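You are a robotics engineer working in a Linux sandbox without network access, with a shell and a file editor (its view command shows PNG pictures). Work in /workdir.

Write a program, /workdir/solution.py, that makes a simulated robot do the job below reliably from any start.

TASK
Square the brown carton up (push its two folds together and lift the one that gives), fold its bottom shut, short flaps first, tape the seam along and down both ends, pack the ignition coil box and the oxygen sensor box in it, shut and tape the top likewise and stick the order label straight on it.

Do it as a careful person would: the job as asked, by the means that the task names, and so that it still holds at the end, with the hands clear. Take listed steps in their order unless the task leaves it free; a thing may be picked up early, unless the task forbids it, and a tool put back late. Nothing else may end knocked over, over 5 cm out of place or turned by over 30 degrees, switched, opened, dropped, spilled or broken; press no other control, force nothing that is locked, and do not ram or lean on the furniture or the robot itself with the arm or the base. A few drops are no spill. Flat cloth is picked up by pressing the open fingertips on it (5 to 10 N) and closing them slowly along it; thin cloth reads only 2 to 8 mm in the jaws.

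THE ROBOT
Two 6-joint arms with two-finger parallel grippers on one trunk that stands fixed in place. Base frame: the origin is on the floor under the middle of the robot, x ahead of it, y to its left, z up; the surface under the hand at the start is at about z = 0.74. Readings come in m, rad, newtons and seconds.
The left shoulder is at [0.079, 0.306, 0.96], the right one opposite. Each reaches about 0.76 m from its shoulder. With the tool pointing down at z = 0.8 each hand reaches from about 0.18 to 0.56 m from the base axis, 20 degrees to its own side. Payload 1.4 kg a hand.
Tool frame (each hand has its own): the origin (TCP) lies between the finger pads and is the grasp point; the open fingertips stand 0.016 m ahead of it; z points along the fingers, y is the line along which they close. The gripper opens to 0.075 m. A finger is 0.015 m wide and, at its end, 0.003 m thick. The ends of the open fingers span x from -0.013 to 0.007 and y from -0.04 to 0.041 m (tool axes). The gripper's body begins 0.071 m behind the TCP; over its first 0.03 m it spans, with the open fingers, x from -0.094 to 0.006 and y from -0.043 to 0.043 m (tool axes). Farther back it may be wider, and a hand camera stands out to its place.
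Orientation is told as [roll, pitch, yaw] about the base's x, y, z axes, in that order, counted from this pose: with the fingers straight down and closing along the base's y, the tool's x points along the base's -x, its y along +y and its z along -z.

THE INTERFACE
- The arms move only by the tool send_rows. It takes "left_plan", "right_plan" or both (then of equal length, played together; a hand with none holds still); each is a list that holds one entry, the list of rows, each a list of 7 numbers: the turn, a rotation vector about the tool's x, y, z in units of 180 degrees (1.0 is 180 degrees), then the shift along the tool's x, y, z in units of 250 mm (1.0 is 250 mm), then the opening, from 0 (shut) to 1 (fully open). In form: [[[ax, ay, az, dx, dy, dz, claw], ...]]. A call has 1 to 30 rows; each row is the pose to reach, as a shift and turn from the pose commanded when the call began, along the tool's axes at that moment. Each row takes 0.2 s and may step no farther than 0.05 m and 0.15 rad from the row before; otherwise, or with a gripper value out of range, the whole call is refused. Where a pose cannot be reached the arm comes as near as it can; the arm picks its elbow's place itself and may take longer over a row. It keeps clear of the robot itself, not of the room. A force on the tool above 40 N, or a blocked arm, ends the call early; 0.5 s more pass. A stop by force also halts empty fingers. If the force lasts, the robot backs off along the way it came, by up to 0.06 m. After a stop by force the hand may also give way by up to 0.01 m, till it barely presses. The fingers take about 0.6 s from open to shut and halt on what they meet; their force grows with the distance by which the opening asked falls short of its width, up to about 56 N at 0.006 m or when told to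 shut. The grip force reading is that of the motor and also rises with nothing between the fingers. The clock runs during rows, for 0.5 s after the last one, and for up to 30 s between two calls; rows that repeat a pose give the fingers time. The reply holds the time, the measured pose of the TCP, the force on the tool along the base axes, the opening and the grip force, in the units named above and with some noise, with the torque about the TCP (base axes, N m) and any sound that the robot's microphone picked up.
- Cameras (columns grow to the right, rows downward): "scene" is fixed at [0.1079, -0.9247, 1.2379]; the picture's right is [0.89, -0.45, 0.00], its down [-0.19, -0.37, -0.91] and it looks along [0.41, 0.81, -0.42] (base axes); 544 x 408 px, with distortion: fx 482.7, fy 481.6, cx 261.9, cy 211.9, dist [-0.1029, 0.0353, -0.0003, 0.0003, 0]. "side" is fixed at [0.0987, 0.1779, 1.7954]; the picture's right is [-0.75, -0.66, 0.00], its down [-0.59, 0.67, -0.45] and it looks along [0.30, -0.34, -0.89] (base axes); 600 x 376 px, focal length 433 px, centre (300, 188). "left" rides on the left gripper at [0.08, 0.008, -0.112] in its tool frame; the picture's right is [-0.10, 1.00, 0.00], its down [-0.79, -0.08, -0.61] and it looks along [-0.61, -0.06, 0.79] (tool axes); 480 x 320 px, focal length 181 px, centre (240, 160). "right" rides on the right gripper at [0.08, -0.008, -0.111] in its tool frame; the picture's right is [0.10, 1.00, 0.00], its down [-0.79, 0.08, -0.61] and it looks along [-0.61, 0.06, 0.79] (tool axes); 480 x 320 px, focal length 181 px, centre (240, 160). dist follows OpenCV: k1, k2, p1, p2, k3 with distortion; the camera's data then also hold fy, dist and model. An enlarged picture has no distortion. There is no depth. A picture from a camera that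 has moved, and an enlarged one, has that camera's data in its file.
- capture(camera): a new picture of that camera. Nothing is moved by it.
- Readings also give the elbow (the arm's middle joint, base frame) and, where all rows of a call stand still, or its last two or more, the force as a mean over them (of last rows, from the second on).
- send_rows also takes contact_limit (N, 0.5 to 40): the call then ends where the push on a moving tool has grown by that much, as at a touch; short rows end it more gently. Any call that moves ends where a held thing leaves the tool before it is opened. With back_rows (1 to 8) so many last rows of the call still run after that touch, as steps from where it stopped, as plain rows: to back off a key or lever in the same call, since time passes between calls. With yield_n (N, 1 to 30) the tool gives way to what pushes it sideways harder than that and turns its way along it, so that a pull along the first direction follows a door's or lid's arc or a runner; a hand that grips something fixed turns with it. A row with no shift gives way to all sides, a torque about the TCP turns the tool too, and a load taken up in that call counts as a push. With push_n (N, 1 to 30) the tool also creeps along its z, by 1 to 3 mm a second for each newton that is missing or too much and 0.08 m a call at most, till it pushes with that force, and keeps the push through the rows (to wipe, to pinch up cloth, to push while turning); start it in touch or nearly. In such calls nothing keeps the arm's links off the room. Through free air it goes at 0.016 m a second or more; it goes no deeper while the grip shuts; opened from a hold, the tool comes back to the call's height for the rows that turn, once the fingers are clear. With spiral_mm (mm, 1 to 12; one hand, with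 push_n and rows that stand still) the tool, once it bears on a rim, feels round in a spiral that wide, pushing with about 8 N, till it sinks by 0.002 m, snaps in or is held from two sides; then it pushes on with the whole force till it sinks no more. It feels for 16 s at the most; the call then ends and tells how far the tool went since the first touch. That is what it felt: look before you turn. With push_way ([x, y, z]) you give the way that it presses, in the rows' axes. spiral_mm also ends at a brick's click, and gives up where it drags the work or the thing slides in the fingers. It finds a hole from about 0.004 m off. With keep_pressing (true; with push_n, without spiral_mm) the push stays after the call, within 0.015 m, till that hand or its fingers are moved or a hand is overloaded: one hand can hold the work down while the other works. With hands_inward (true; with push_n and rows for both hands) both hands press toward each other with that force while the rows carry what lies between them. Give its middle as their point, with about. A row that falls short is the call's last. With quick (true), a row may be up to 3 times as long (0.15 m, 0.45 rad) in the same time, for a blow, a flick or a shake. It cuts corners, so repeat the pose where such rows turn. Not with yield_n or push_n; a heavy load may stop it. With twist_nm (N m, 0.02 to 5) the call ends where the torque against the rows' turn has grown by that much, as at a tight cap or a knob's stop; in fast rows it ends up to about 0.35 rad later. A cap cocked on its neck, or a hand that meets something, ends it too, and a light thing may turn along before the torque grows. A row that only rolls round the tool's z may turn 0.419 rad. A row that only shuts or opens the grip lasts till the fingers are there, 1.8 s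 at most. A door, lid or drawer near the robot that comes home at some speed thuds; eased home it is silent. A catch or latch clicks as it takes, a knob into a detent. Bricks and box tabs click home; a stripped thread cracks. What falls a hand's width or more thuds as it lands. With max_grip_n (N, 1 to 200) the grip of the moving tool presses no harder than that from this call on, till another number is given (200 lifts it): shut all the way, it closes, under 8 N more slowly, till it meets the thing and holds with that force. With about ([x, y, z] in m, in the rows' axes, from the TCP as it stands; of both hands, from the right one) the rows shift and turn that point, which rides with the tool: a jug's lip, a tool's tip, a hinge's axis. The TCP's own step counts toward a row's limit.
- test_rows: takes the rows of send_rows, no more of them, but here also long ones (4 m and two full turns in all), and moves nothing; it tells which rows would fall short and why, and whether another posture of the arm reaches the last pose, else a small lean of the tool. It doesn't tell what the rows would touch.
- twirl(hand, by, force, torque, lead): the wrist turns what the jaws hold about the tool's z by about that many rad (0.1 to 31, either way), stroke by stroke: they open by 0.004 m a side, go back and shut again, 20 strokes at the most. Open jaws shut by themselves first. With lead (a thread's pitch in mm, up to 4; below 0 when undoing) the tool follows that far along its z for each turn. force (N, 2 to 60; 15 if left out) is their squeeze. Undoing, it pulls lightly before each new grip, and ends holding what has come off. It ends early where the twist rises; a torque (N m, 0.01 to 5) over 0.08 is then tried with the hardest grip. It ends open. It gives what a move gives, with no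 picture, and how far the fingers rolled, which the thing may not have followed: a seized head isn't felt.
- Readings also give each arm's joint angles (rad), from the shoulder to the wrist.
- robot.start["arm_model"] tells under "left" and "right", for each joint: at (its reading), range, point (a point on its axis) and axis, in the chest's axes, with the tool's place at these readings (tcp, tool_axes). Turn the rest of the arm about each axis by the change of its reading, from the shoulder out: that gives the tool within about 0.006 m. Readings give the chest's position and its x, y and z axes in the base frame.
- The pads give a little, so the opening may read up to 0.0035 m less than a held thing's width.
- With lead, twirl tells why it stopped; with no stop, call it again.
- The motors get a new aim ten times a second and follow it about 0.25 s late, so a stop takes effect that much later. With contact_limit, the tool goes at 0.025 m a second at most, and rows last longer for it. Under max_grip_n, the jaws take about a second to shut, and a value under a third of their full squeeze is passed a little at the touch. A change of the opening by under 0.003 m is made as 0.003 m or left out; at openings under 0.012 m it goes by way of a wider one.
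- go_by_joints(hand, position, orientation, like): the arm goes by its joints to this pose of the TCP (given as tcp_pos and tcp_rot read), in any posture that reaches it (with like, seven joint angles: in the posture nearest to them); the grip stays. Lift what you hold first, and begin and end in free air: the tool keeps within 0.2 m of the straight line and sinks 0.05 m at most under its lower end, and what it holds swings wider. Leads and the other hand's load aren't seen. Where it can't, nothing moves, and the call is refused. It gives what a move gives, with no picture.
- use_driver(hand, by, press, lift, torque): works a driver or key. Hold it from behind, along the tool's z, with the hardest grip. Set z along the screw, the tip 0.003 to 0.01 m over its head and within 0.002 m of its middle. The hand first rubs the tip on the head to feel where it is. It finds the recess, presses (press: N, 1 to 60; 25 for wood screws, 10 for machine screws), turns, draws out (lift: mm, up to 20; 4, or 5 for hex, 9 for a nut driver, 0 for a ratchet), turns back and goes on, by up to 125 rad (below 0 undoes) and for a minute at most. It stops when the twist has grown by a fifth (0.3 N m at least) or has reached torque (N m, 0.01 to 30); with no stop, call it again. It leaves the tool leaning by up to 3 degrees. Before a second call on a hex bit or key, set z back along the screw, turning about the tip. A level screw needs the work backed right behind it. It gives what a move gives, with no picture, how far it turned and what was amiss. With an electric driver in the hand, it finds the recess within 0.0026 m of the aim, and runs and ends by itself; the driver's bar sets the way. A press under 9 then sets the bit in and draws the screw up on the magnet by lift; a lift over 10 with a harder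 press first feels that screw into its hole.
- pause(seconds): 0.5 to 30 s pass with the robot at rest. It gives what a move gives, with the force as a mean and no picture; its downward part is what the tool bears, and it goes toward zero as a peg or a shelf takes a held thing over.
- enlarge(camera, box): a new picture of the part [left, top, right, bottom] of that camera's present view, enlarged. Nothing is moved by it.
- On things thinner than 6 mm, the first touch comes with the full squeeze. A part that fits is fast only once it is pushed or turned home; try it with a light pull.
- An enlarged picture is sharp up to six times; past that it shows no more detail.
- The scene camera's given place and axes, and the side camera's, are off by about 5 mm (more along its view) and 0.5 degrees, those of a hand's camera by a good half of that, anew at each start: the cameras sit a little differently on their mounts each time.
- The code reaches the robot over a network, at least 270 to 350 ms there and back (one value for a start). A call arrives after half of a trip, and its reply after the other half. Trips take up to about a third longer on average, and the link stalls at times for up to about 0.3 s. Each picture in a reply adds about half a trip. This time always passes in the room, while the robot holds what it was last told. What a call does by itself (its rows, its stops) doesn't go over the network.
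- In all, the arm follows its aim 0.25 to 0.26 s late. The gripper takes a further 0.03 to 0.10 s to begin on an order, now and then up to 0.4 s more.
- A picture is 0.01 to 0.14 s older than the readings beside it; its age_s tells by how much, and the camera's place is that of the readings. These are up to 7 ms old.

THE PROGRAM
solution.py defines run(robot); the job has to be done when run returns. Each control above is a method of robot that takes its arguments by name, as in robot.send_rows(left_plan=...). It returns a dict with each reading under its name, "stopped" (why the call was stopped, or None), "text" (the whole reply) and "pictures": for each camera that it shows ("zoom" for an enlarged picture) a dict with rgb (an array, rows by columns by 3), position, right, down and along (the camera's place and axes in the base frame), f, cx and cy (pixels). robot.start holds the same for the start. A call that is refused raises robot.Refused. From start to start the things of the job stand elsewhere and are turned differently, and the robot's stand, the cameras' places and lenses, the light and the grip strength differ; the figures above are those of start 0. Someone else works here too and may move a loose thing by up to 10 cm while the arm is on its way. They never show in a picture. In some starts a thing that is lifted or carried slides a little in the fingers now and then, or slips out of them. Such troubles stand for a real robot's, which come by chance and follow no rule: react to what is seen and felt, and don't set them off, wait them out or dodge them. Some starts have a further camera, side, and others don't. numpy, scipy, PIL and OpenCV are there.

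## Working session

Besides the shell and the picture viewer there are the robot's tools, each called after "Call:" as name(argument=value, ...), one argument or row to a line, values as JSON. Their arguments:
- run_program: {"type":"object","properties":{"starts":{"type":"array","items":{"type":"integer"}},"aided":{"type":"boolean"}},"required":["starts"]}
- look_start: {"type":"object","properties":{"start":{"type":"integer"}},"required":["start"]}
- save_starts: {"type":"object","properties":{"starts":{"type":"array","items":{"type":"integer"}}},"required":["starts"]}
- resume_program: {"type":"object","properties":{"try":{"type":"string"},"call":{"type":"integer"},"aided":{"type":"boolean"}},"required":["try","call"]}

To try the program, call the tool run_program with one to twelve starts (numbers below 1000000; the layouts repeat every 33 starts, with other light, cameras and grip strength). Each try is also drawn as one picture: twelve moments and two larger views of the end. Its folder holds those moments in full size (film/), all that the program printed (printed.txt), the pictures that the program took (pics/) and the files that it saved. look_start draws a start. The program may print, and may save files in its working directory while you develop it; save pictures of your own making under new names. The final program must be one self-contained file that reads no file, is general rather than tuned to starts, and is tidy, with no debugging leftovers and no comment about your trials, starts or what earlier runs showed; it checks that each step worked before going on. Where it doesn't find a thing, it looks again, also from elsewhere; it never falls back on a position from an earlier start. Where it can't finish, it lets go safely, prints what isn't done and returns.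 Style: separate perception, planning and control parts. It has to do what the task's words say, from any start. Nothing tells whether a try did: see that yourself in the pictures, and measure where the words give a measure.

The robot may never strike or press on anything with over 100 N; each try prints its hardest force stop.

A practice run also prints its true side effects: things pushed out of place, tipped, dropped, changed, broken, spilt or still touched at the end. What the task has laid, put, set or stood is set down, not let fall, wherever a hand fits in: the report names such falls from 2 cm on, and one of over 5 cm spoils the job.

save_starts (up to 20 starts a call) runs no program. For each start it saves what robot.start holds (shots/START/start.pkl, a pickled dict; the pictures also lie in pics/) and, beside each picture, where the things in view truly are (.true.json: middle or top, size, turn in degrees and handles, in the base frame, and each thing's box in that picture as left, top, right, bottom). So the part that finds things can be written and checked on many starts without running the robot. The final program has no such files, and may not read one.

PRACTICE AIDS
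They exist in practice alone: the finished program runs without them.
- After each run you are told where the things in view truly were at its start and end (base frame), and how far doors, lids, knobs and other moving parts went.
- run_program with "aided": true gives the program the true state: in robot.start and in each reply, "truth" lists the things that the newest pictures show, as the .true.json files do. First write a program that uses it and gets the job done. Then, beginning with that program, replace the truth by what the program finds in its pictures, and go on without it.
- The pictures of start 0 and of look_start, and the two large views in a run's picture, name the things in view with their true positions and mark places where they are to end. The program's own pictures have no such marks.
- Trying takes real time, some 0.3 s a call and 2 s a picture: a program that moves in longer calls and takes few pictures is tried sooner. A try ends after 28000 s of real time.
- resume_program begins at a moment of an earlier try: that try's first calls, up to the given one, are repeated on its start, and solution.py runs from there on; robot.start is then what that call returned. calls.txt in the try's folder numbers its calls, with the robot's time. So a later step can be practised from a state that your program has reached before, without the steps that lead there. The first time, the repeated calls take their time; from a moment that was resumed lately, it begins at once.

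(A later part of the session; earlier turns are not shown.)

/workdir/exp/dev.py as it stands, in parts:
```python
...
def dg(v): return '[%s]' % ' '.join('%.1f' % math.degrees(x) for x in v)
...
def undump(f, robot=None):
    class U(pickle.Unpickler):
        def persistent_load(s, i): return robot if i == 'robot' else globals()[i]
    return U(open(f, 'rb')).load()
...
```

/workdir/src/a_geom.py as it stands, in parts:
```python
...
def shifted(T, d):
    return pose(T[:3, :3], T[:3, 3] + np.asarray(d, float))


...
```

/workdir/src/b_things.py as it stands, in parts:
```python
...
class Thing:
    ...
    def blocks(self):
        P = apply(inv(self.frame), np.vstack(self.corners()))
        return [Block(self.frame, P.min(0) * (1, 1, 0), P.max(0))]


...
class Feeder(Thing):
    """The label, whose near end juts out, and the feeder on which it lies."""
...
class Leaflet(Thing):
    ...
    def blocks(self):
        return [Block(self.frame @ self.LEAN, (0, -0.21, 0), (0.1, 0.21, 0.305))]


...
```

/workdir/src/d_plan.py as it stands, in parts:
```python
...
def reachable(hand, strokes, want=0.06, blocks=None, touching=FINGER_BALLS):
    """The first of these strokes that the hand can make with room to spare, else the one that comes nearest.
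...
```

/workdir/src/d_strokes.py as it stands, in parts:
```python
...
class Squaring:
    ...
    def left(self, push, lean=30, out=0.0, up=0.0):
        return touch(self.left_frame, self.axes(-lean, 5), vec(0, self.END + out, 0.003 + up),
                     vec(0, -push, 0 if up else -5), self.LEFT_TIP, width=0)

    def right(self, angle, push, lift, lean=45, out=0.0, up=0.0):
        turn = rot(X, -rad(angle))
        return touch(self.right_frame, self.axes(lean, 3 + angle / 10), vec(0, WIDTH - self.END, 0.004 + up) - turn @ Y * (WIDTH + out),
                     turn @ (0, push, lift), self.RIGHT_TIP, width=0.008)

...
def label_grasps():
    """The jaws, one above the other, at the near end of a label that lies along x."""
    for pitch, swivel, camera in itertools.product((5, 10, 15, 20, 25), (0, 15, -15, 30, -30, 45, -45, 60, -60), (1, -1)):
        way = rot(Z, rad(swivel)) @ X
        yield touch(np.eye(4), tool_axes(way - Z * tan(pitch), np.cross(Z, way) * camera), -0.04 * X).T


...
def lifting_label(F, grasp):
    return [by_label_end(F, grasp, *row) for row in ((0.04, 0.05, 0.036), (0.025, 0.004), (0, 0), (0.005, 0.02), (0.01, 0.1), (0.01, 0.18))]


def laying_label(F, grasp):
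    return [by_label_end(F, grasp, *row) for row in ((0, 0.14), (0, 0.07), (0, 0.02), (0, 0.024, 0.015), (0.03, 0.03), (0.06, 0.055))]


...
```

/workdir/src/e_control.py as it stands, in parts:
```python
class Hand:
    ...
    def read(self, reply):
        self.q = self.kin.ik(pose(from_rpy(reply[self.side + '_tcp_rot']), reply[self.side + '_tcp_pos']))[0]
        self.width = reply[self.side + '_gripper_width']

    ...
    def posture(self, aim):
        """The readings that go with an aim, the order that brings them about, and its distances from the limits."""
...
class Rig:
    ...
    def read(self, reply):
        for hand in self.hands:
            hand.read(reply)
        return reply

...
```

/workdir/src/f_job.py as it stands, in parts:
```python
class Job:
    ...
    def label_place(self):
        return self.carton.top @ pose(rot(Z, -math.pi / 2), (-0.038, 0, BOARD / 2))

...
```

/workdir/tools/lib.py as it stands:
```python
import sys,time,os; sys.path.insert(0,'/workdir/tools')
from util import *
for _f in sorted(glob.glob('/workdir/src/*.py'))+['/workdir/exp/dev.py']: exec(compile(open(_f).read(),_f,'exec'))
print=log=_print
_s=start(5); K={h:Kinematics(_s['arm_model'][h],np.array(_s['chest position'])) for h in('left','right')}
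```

```bash
cd /workdir && export OMP_NUM_THREADS=1 && cat > /tmp/l.py <<'E'
exec(open('/workdir/tools/lib.py').read())
for run,ms in (('070_start101',(72,77)),('070_start104',(80,85)),('070_start100',(None,))):
  job,_=undump('/workdir/runs/%s/s20.pkl'%run); L=job.left
  print(run,'trim',dg(L.trim),dg(job.right.trim), 'after',dg(undump('/workdir/runs/%s/s21.pkl'%run)[0].left.trim))
  for k in range(1,23): print('    ',k,*[dg(h.trim) for h in undump('/workdir/runs/%s/s%02d.pkl'%(run,k))[0].rig.hands])
  for k in ms:
    if k is None: continue
    things,sp,pics,cal,tr=undump('/workdir/runs/%s/m%03d.pkl'%(run,k)); L.calibration=cal
    if not isinstance(things[0],Feeder): print('no',k); continue
    src=shifted(things[0].frame,Z*Feeder.HEIGHT); pl=job.label_place()
    st=reachable(L,(lifting_label(src,g)+laying_label(pl,g) for g in label_grasps()),blocks=job.blocks())
    q=[p for p in pics if p.camera=='left'][0].arm[1]; w,o,m=L.posture(st[0])
    print(dg(q),'w-q',dg(w-q),m)
E
python3 /tmp/l.py; grep -n "ok label" runs/070_start101/log.txt runs/070_start104/log.txt | tail -12 | cut -c1-150
```

```text
070_start101 trim [0.5 -0.0 -1.2 1.3 0.6 0.2] [0.1 0.2 -0.5 0.3 -0.2 -0.4] after [0.3 -0.5 -0.4 0.9 0.4 0.3]
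     1 [0.1 -0.2 0.5 -0.2 0.0 0.1] [-0.1 0.4 -0.6 0.4 -0.3 -0.2]
     2 [0.0 -0.0 -0.1 0.3 -0.1 -0.2] [0.2 0.6 -0.6 -0.3 0.1 0.0]
     3 [-0.2 -0.0 -0.0 0.3 -0.3 -0.2] [-0.2 0.3 -0.1 0.0 -0.2 -0.3]
     4 [-0.0 0.1 0.6 0.0 0.1 -0.2] [-0.1 -0.1 0.6 -0.4 0.0 0.3]
     5 [0.1 -0.2 0.3 -0.3 -0.1 -0.1] [-0.2 0.1 -0.1 0.1 -0.4 -0.2]
     6 [-0.0 -0.0 0.0 -0.0 -0.0 -0.1] [0.1 0.2 -0.0 -0.3 0.4 -0.2]
     7 [-0.1 0.1 0.1 -0.1 0.3 -0.4] [0.0 0.1 -0.5 0.4 0.3 0.2]
     8 [-0.1 0.1 0.1 -0.1 0.3 -0.4] [-0.1 0.1 -0.6 0.3 -0.2 0.1]
     9 [-0.0 0.0 -0.2 -0.1 -0.1 -0.1] [0.1 0.3 -0.2 -0.2 0.0 -0.0]
     10 [0.1 -0.0 -0.2 0.3 0.2 -0.0] [0.1 0.3 -0.2 -0.2 0.0 -0.0]
     11 [-0.1 0.1 -0.1 -0.1 0.2 -0.1] [-0.1 0.3 0.5 0.0 -0.1 -0.1]
     12 [-0.0 -0.2 0.2 -0.3 0.1 0.1] [-0.1 0.2 0.1 0.4 -0.4 -0.2]
     13 [-0.1 0.1 -0.5 0.3 -0.0 -0.2] [-0.1 0.0 -0.0 0.1 -0.0 -0.4]
     14 [-0.1 -0.3 0.2 -0.0 -0.2 0.1] [-0.2 -0.1 -0.3 0.2 0.1 -0.2]
     15 [0.1 0.3 -0.1 0.0 0.1 0.1] [-0.1 -0.5 0.3 0.0 0.1 -0.3]
     16 [-0.1 0.6 -0.4 0.3 0.3 -0.2] [-0.2 -0.0 0.1 -0.1 0.2 -0.2]
     17 [-0.1 0.6 -0.4 0.3 0.3 -0.2] [0.0 -0.1 -0.2 0.0 -0.1 0.1]
     18 [-0.2 0.2 -0.2 -0.3 -0.5 -0.0] [-0.1 0.2 0.3 -0.4 -0.1 -0.3]
     19 [0.0 0.3 0.1 -0.2 0.0 -0.3] [-0.1 0.2 0.3 -0.4 -0.1 -0.3]
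     20 [0.5 -0.0 -1.2 1.3 0.6 0.2] [0.1 0.2 -0.5 0.3 -0.2 -0.4]
     21 [0.3 -0.5 -0.4 0.9 0.4 0.3] [-0.0 0.1 0.1 0.5 0.1 0.1]
     22 [0.3 -0.5 -0.4 0.9 0.4 0.3] [-0.0 0.1 0.1 0.5 0.1 0.1]
[27.3 45.0 116.1 -58.1 93.6 -85.8] w-q [-0.5 -1.0 2.6 -1.7 -0.2 -0.6] [2.542 1.293 1.004 0.516 1.466 0.556]
[27.5 45.0 116.9 -58.7 93.6 -85.7] w-q [-0.8 -0.9 1.7 -1.1 -0.5 -0.7] [2.544 1.291 1.005 0.516 1.471 0.554]
070_start104 trim [-0.7 -0.5 -1.0 1.6 0.2 0.0] [0.1 0.0 0.2 -0.3 -0.2 -0.2] after [-0.6 -1.1 -0.4 1.6 0.0 -0.4]
     1 [-0.2 -0.3 1.2 -0.9 -0.0 -0.2] [-0.1 0.1 -0.1 -0.2 0.1 -0.1]
     2 [-0.4 0.3 0.1 0.3 -0.2 -0.5] [0.1 1.1 -0.9 0.3 0.2 0.0]
     3 [0.1 -0.2 -0.1 0.6 -0.2 -0.2] [0.2 0.2 -0.1 -0.0 0.1 0.1]
     4 [-0.4 -1.3 1.0 -0.6 -0.1 -0.3] [-0.1 -0.1 0.1 -0.1 -0.3 -0.1]
     5 [-0.2 0.1 -0.1 0.0 0.0 -0.5] [-0.1 0.3 -0.3 -0.1 -0.1 -0.3]
     6 [-0.1 -0.2 -0.5 0.4 -0.6 -0.1] [0.5 0.4 -0.1 -0.0 0.4 0.6]
     7 [0.0 0.3 -1.0 0.7 -0.1 -0.2] [-0.1 -0.2 0.2 -0.1 0.3 -0.0]
     8 [0.0 0.3 -1.0 0.7 -0.1 -0.2] [0.0 -0.5 0.5 -0.1 -0.1 0.2]
     9 [-0.0 -0.5 -0.0 0.1 -0.1 0.1] [-0.3 0.3 -0.6 0.4 -0.1 -0.1]
     10 [0.2 0.1 -0.1 -0.3 0.1 -0.0] [-0.3 0.3 -0.6 0.4 -0.1 -0.1]
     11 [-0.2 -0.9 -0.9 1.4 0.6 0.1] [0.1 -0.4 0.7 -0.5 0.0 0.1]
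     12 [-0.6 -1.7 0.0 1.4 0.1 -0.0] [0.1 0.4 0.1 0.0 -0.0 -0.3]
     13 [-0.6 -0.4 -0.0 0.9 0.2 0.1] [-0.1 -0.4 0.3 -0.2 0.2 -0.4]
     14 [-0.9 -0.9 -0.2 1.5 -0.0 -0.3] [0.4 0.1 -0.3 0.1 0.4 0.1]
     15 [-0.8 -0.9 -0.2 0.8 -0.1 -0.3] [-0.3 -0.1 -0.0 0.1 -0.1 -0.4]
     16 [-0.4 -0.3 -0.7 0.9 0.8 0.2] [-0.0 -0.4 0.3 0.1 0.1 -0.1]
     17 [-0.4 -0.3 -0.7 0.9 0.8 0.2] [-0.0 -0.4 -0.1 0.1 0.0 0.1]
     18 [0.0 -1.4 0.4 0.4 0.4 0.0] [0.0 -0.2 0.2 -0.0 0.0 -0.1]
     19 [-0.9 -1.9 1.6 0.7 -0.3 -0.6] [0.0 -0.2 0.2 -0.0 0.0 -0.1]
     20 [-0.7 -0.5 -1.0 1.6 0.2 0.0] [0.1 0.0 0.2 -0.3 -0.2 -0.2]
     21 [-0.6 -1.1 -0.4 1.6 0.0 -0.4] [0.2 0.7 -0.8 1.0 -0.1 -0.2]
     22 [-0.6 -1.1 -0.4 1.6 0.0 -0.4] [0.2 0.7 -0.8 1.0 -0.1 -0.2]
[27.1 37.2 134.8 -63.0 128.6 104.4] w-q [0.2 -1.2 2.4 -1.7 -0.1 -0.2] [2.555 1.439 0.677 0.434 0.861 0.241]
[27.3 37.3 135.4 -64.2 128.5 104.2] w-q [0.2 -1.2 1.7 -0.4 0.3 0.1] [2.553 1.437 0.679 0.436 0.857 0.24 ]
070_start100 trim [0.0 0.7 -1.0 0.5 0.0 -0.3] [-0.0 -1.1 2.1 -1.3 -0.5 0.3] after [-0.3 0.4 -0.9 0.5 -0.1 0.0]
     1 [0.1 -0.4 0.3 -0.1 0.1 -0.0] [0.1 0.1 -0.0 0.3 0.2 0.3]
     2 [-0.2 -0.1 -0.0 -0.0 -0.4 -0.5] [-0.1 0.4 0.2 -0.4 0.1 0.2]
     3 [-0.0 0.0 0.0 0.1 -0.2 0.0] [0.2 -0.2 0.1 -0.4 -0.1 -0.1]
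     4 [0.0 1.2 -1.1 1.2 0.1 -0.1] [0.1 0.1 0.3 -0.2 0.2 0.4]
     5 [0.1 -0.1 0.2 -0.1 0.2 -0.2] [0.2 0.2 -0.2 -0.5 -0.0 0.3]
     6 [0.0 0.2 -0.5 0.1 0.5 0.2] [0.1 0.1 -0.0 -0.3 0.2 -0.2]
     7 [0.1 0.3 -0.3 0.2 0.1 -0.3] [-0.3 0.4 -0.6 -0.1 0.1 -0.1]
     8 [0.1 0.3 -0.3 0.2 0.1 -0.3] [-0.1 -0.0 -0.1 0.2 -0.2 -0.1]
     9 [0.4 -0.4 0.0 -0.5 0.4 0.1] [-0.3 0.1 0.2 -0.2 -0.2 -0.2]
     10 [-0.0 -0.1 0.0 -0.1 -0.2 -0.2] [-0.3 0.1 0.2 -0.2 -0.2 -0.2]
     11 [-0.1 0.2 0.1 -0.1 -0.2 -0.6] [-0.0 -0.1 0.6 -0.7 -0.0 -0.1]
     12 [0.0 0.4 -0.2 -0.1 -0.5 0.1] [-0.0 0.1 -0.2 0.5 -0.2 -0.4]
     13 [-0.0 -0.2 0.2 -0.1 -0.1 -0.1] [-0.2 0.0 -0.2 -0.4 -0.1 -1.0]
     14 [-0.2 -0.1 -0.3 0.2 -0.5 -0.1] [-0.0 -0.3 -0.1 -0.1 -0.1 0.4]
     15 [0.1 -0.0 -0.6 0.1 -0.0 0.4] [-0.4 -0.3 -0.1 0.1 -0.3 0.1]
     16 [0.1 0.0 -0.7 0.7 0.2 -0.3] [0.1 -0.3 -0.2 0.7 -0.3 0.7]
     17 [0.1 0.0 -0.7 0.7 0.2 -0.3] [0.0 -0.4 0.1 0.1 -0.5 0.9]
     18 [0.0 -0.1 -0.0 -0.4 -0.7 0.1] [-0.2 0.2 -0.0 0.0 -0.4 0.4]
     19 [0.1 0.6 -0.6 -0.1 -0.3 -0.0] [-0.2 0.2 -0.0 0.0 -0.4 0.4]
     20 [0.0 0.7 -1.0 0.5 0.0 -0.3] [-0.0 -1.1 2.1 -1.3 -0.5 0.3]
     21 [-0.3 0.4 -0.9 0.5 -0.1 0.0] [0.2 -0.1 0.1 0.6 -0.4 0.6]
     22 [-0.3 0.4 -0.9 0.5 -0.1 0.0] [0.2 -0.1 0.1 0.6 -0.4 0.6]
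runs/070_start101/log.txt:388:  m74 ok label [678 58] [-23.1] E[-8 -1] -0 t0 | sc24/24 ri15/15 le15/15 si30/30 sc24/24 ri15/15 le23/23 si30/30 x3
runs/070_start101/log.txt:393:  m77 ok label [681 62] [-23.0] E[-5 3] 0 t0 | le44/44 si30/30 sc18/18 x21
runs/070_start101/log.txt:400:  m78 ok label [383 -140] [-40.3] E[-6 4] -0 t14 | le15/32 ri24/24 sc18/18 x19 > ri24/24 sc18/18 x2
runs/070_start101/log.txt:406:  m79 ok label [381 -142] [-40.2] E[-6 1] -0 t0 | le26/26 ri33/33 sc23/23 x1
runs/070_start104/log.txt:9:  m4 ok label [612 164] [13.4] E[-7 3] -1 t0 | sc13/13 ri15/15 le22/22 si28/28 sc30/30 ri15/15 le20/20 si28/28 x2
runs/070_start104/log.txt:42:  m14 ok label [611 163] [13.5] E[-8 2] -0 t0 | sc13/13 ri15/15 le23/23 si28/28 sc30/30 ri15/15 le20/20 si28/28 x1
runs/070_start104/log.txt:167:  m40 ok label [612 164] [13.4] E[-7 3] -1 t0 | sc16/16 ri0/15 le22/22 si28/28 sc30/30 ri0/15 le20/20 si28/28 x0 > sc16/
runs/070_start104/log.txt:404:  m80 ok label [612 163] [13.9] E[-7 2] -0 t0 | le42/42 si28/28 sc20/20 x8
runs/070_start104/log.txt:416:  m82 ok label [612 163] [13.5] E[-7 2] -1 t0 | sc14/14 ri15/15 le22/22 si28/28 sc30/30 ri15/15 le20/20 si28/28 x2
runs/070_start104/log.txt:421:  m85 ok label [612 165] [14.2] E[-7 4] 0 t0 | le43/43 si28/28 sc21/21 x6
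runs/070_start104/log.txt:428:  m86 ok label [391 -140] [-40.6] E[-6 6] 0 t16 | le0/32 ri24/24 si22/22 x3 > ri24/24 si22/22 x3
runs/070_start104/log.txt:434:  m87 ok label [389 -140] [-41.2] E[-6 4] -0 t0 | le27/27 ri33/33 sc30/30 x2
```

```bash
cd /workdir && tail -32 runs/070_start99/log.txt | cut -c1-230 | grep -v "ok leaf\|ok label\|ok gun"
```

```text
    . 1427 c565 put:1811 |r [364 -696 790] e[-3 -1 6] F[-1 4 -3] w21.8 C[414 5 792] -58 t90 lw=89 ft=90 lt=90
    . 1430 c566 put:1812 |r [364 -698 757] e[-3 -3 5] F[-0 -1 5] w21.8 C[414 5 792] -58 t90 lw=89 ft=90 lt=90
    . 1432 c567 release:1806 |r [364 -698 757] e[-3 -3 6] F[0 0 -0] w74.6 C[414 5 792] -58 t90 lw=89 ft=90 lt=90
    . 1434 c568 leave:1818 |r [353 -698 828] e[-3 4 -9] F[0 2 -0] w74.6 C[414 5 792] -58 t90 lw=89 ft=90 lt=90
    . 1437 c569 watch:1682 |l [344 77 1043] e[-5 -16 -55] F[0 0 0] w74.9 C[414 5 792] -58 t90 lw=89 ft=90 rt=90 bt=90 lt=90
    . 1444 c570 watch:1682 |r [330 -289 1023] e[-2 -1 -1] F[0 1 -0] w74.6 C[414 5 792] -58 t90 lw=89 ft=90 rt=90 bt=90 lt=90
    . 1447 c571 look_round:1726 |l [304 163 1029] e[-10 -10 -25] F[1 0 1] w74.9 C[414 5 792] -58 t90 lw=89 ft=90 rt=90 bt=90 lt=90
    . 1450 c572 look_round:1726 |r [320 -425 1049] e[1 1 -1] F[0 1 -2] w74.6 C[414 5 792] -58 t90 lw=89 ft=90 rt=90 bt=90 lt=90
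    . 1454 c577 look_round:1726 |l [357 -13 998] e[-1 -2 -59] F[-0 2 -1] w74.9 C[414 5 792] -58 t90 lw=89 ft=90 rt=90 bt=90 lt=90
    . 1456 c578 look_round:1726 |r [372 -416 1065] e[-0 -0 -0] F[-2 1 -2] w74.6 C[414 5 792] -58 t90 lw=89 ft=90 rt=90 bt=90 lt=90
  m96 ok carton [339 -37] [31.7 91.2 91.5 85.7 54.4 73.3] E[-10 -0 0] -0 t90 lw=89 ft=90 rt=90 bt=90 lt=90 | sc64/85 ri16/18 le73/83 si79/79 sc64/85 ri20/24 le73/80 si22/22 x3
    . 1472 c583 watch:1682 |r [334 -290 1022] e[1 -1 -1] F[0 -0 1] w74.6 lw=89 ft=90 rt=90 bt=90 lt=90
   TEXT send_rows ['left hand out of reach, approached as far as the arm can: row 27 (row 27: joint 3 at its end (1 is at the shoulder); short by 0.014 m and 0.052 rad)']
    . 1480 c585 take_flap:2033 |l [312 107 873] e[0 0 -0] F[0 -0 -1] w30.0 lw=89 ft=90 rt=90 bt=90 lt=90
PRINT Trying to tape the top: an arm fell short of its aim [('tape', 2083), ('lead_carton', 2050), ('take_flap', 2033), ('line_up', 1700)]
    . 1481 c586 let_go:1741 |l [325 100 884] e[12 -7 11] F[-0 0 -2] w30.0 lw=89 ft=90 rt=90 bt=90 lt=90
    . 1483 c587 let_go:1742 |l [325 100 886] e[13 -7 13] F[-2 1 0] w50.2 lw=89 ft=90 rt=90 bt=90 lt=90
    . 1485 c588 let_go:1743 |l [274 115 940] e[13 -17 34] F[1 -1 -1] w50.2 lw=89 ft=90 rt=90 bt=90 lt=90
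    . 1490 c589 watch:1682 |l [344 104 1122] e[-5 11 23] F[-1 -0 -0] w74.9 lw=89 ft=90 rt=90 bt=90 lt=90
    . 1493 c590 look_round:1726 |l [311 177 1065] e[-3 4 11] F[0 0 1] w74.9 lw=89 ft=90 rt=90 bt=90 lt=90
    . 1496 c591 look_round:1726 |r [319 -425 1050] e[-1 1 -0] F[-1 -0 -0] w74.6 lw=89 ft=90 rt=90 bt=90 lt=90
    . 1500 c596 look_round:1726 |l [361 -11 1063] e[2 -1 6] F[0 1 -1] w74.9 C[414 5 792] -58 t90 lw=89 ft=90 rt=90 bt=90 lt=90
    . 1502 c597 look_round:1726 |r [372 -417 1067] e[0 -2 2] F[-2 1 -1] w74.6 C[414 5 792] -58 t90 lw=89 ft=90 rt=90 bt=90 lt=90
  m100 ok carton [340 -38] [31.6 91.4 88.1 81.8 52.5 71.9] E[-10 -2 0] -0 t90 lw=89 ft=90 rt=90 bt=90 lt=90 | sc65/87 ri16/16 le58/67 si81/81 sc65/87 ri19/23 le48/59 si30/30 x1
    . 1502 c602 watch:1682 |r [372 -417 1067] e[0 -2 2] F[-2 1 -1] w74.6 C[414 5 792] -58 t90 lw=89 ft=90 rt=90 bt=90 lt=90
FAILED RuntimeError('real time limit') [('attempt', 1761), ('tape', 2083), ('lead_carton', 2049), ('watch', 1682), ('travel', 1626), ('play', 2326), ('play', 1595), ('send', 1567), ('call', 2245)]
```

View /workdir/runs/070_start104/film.png

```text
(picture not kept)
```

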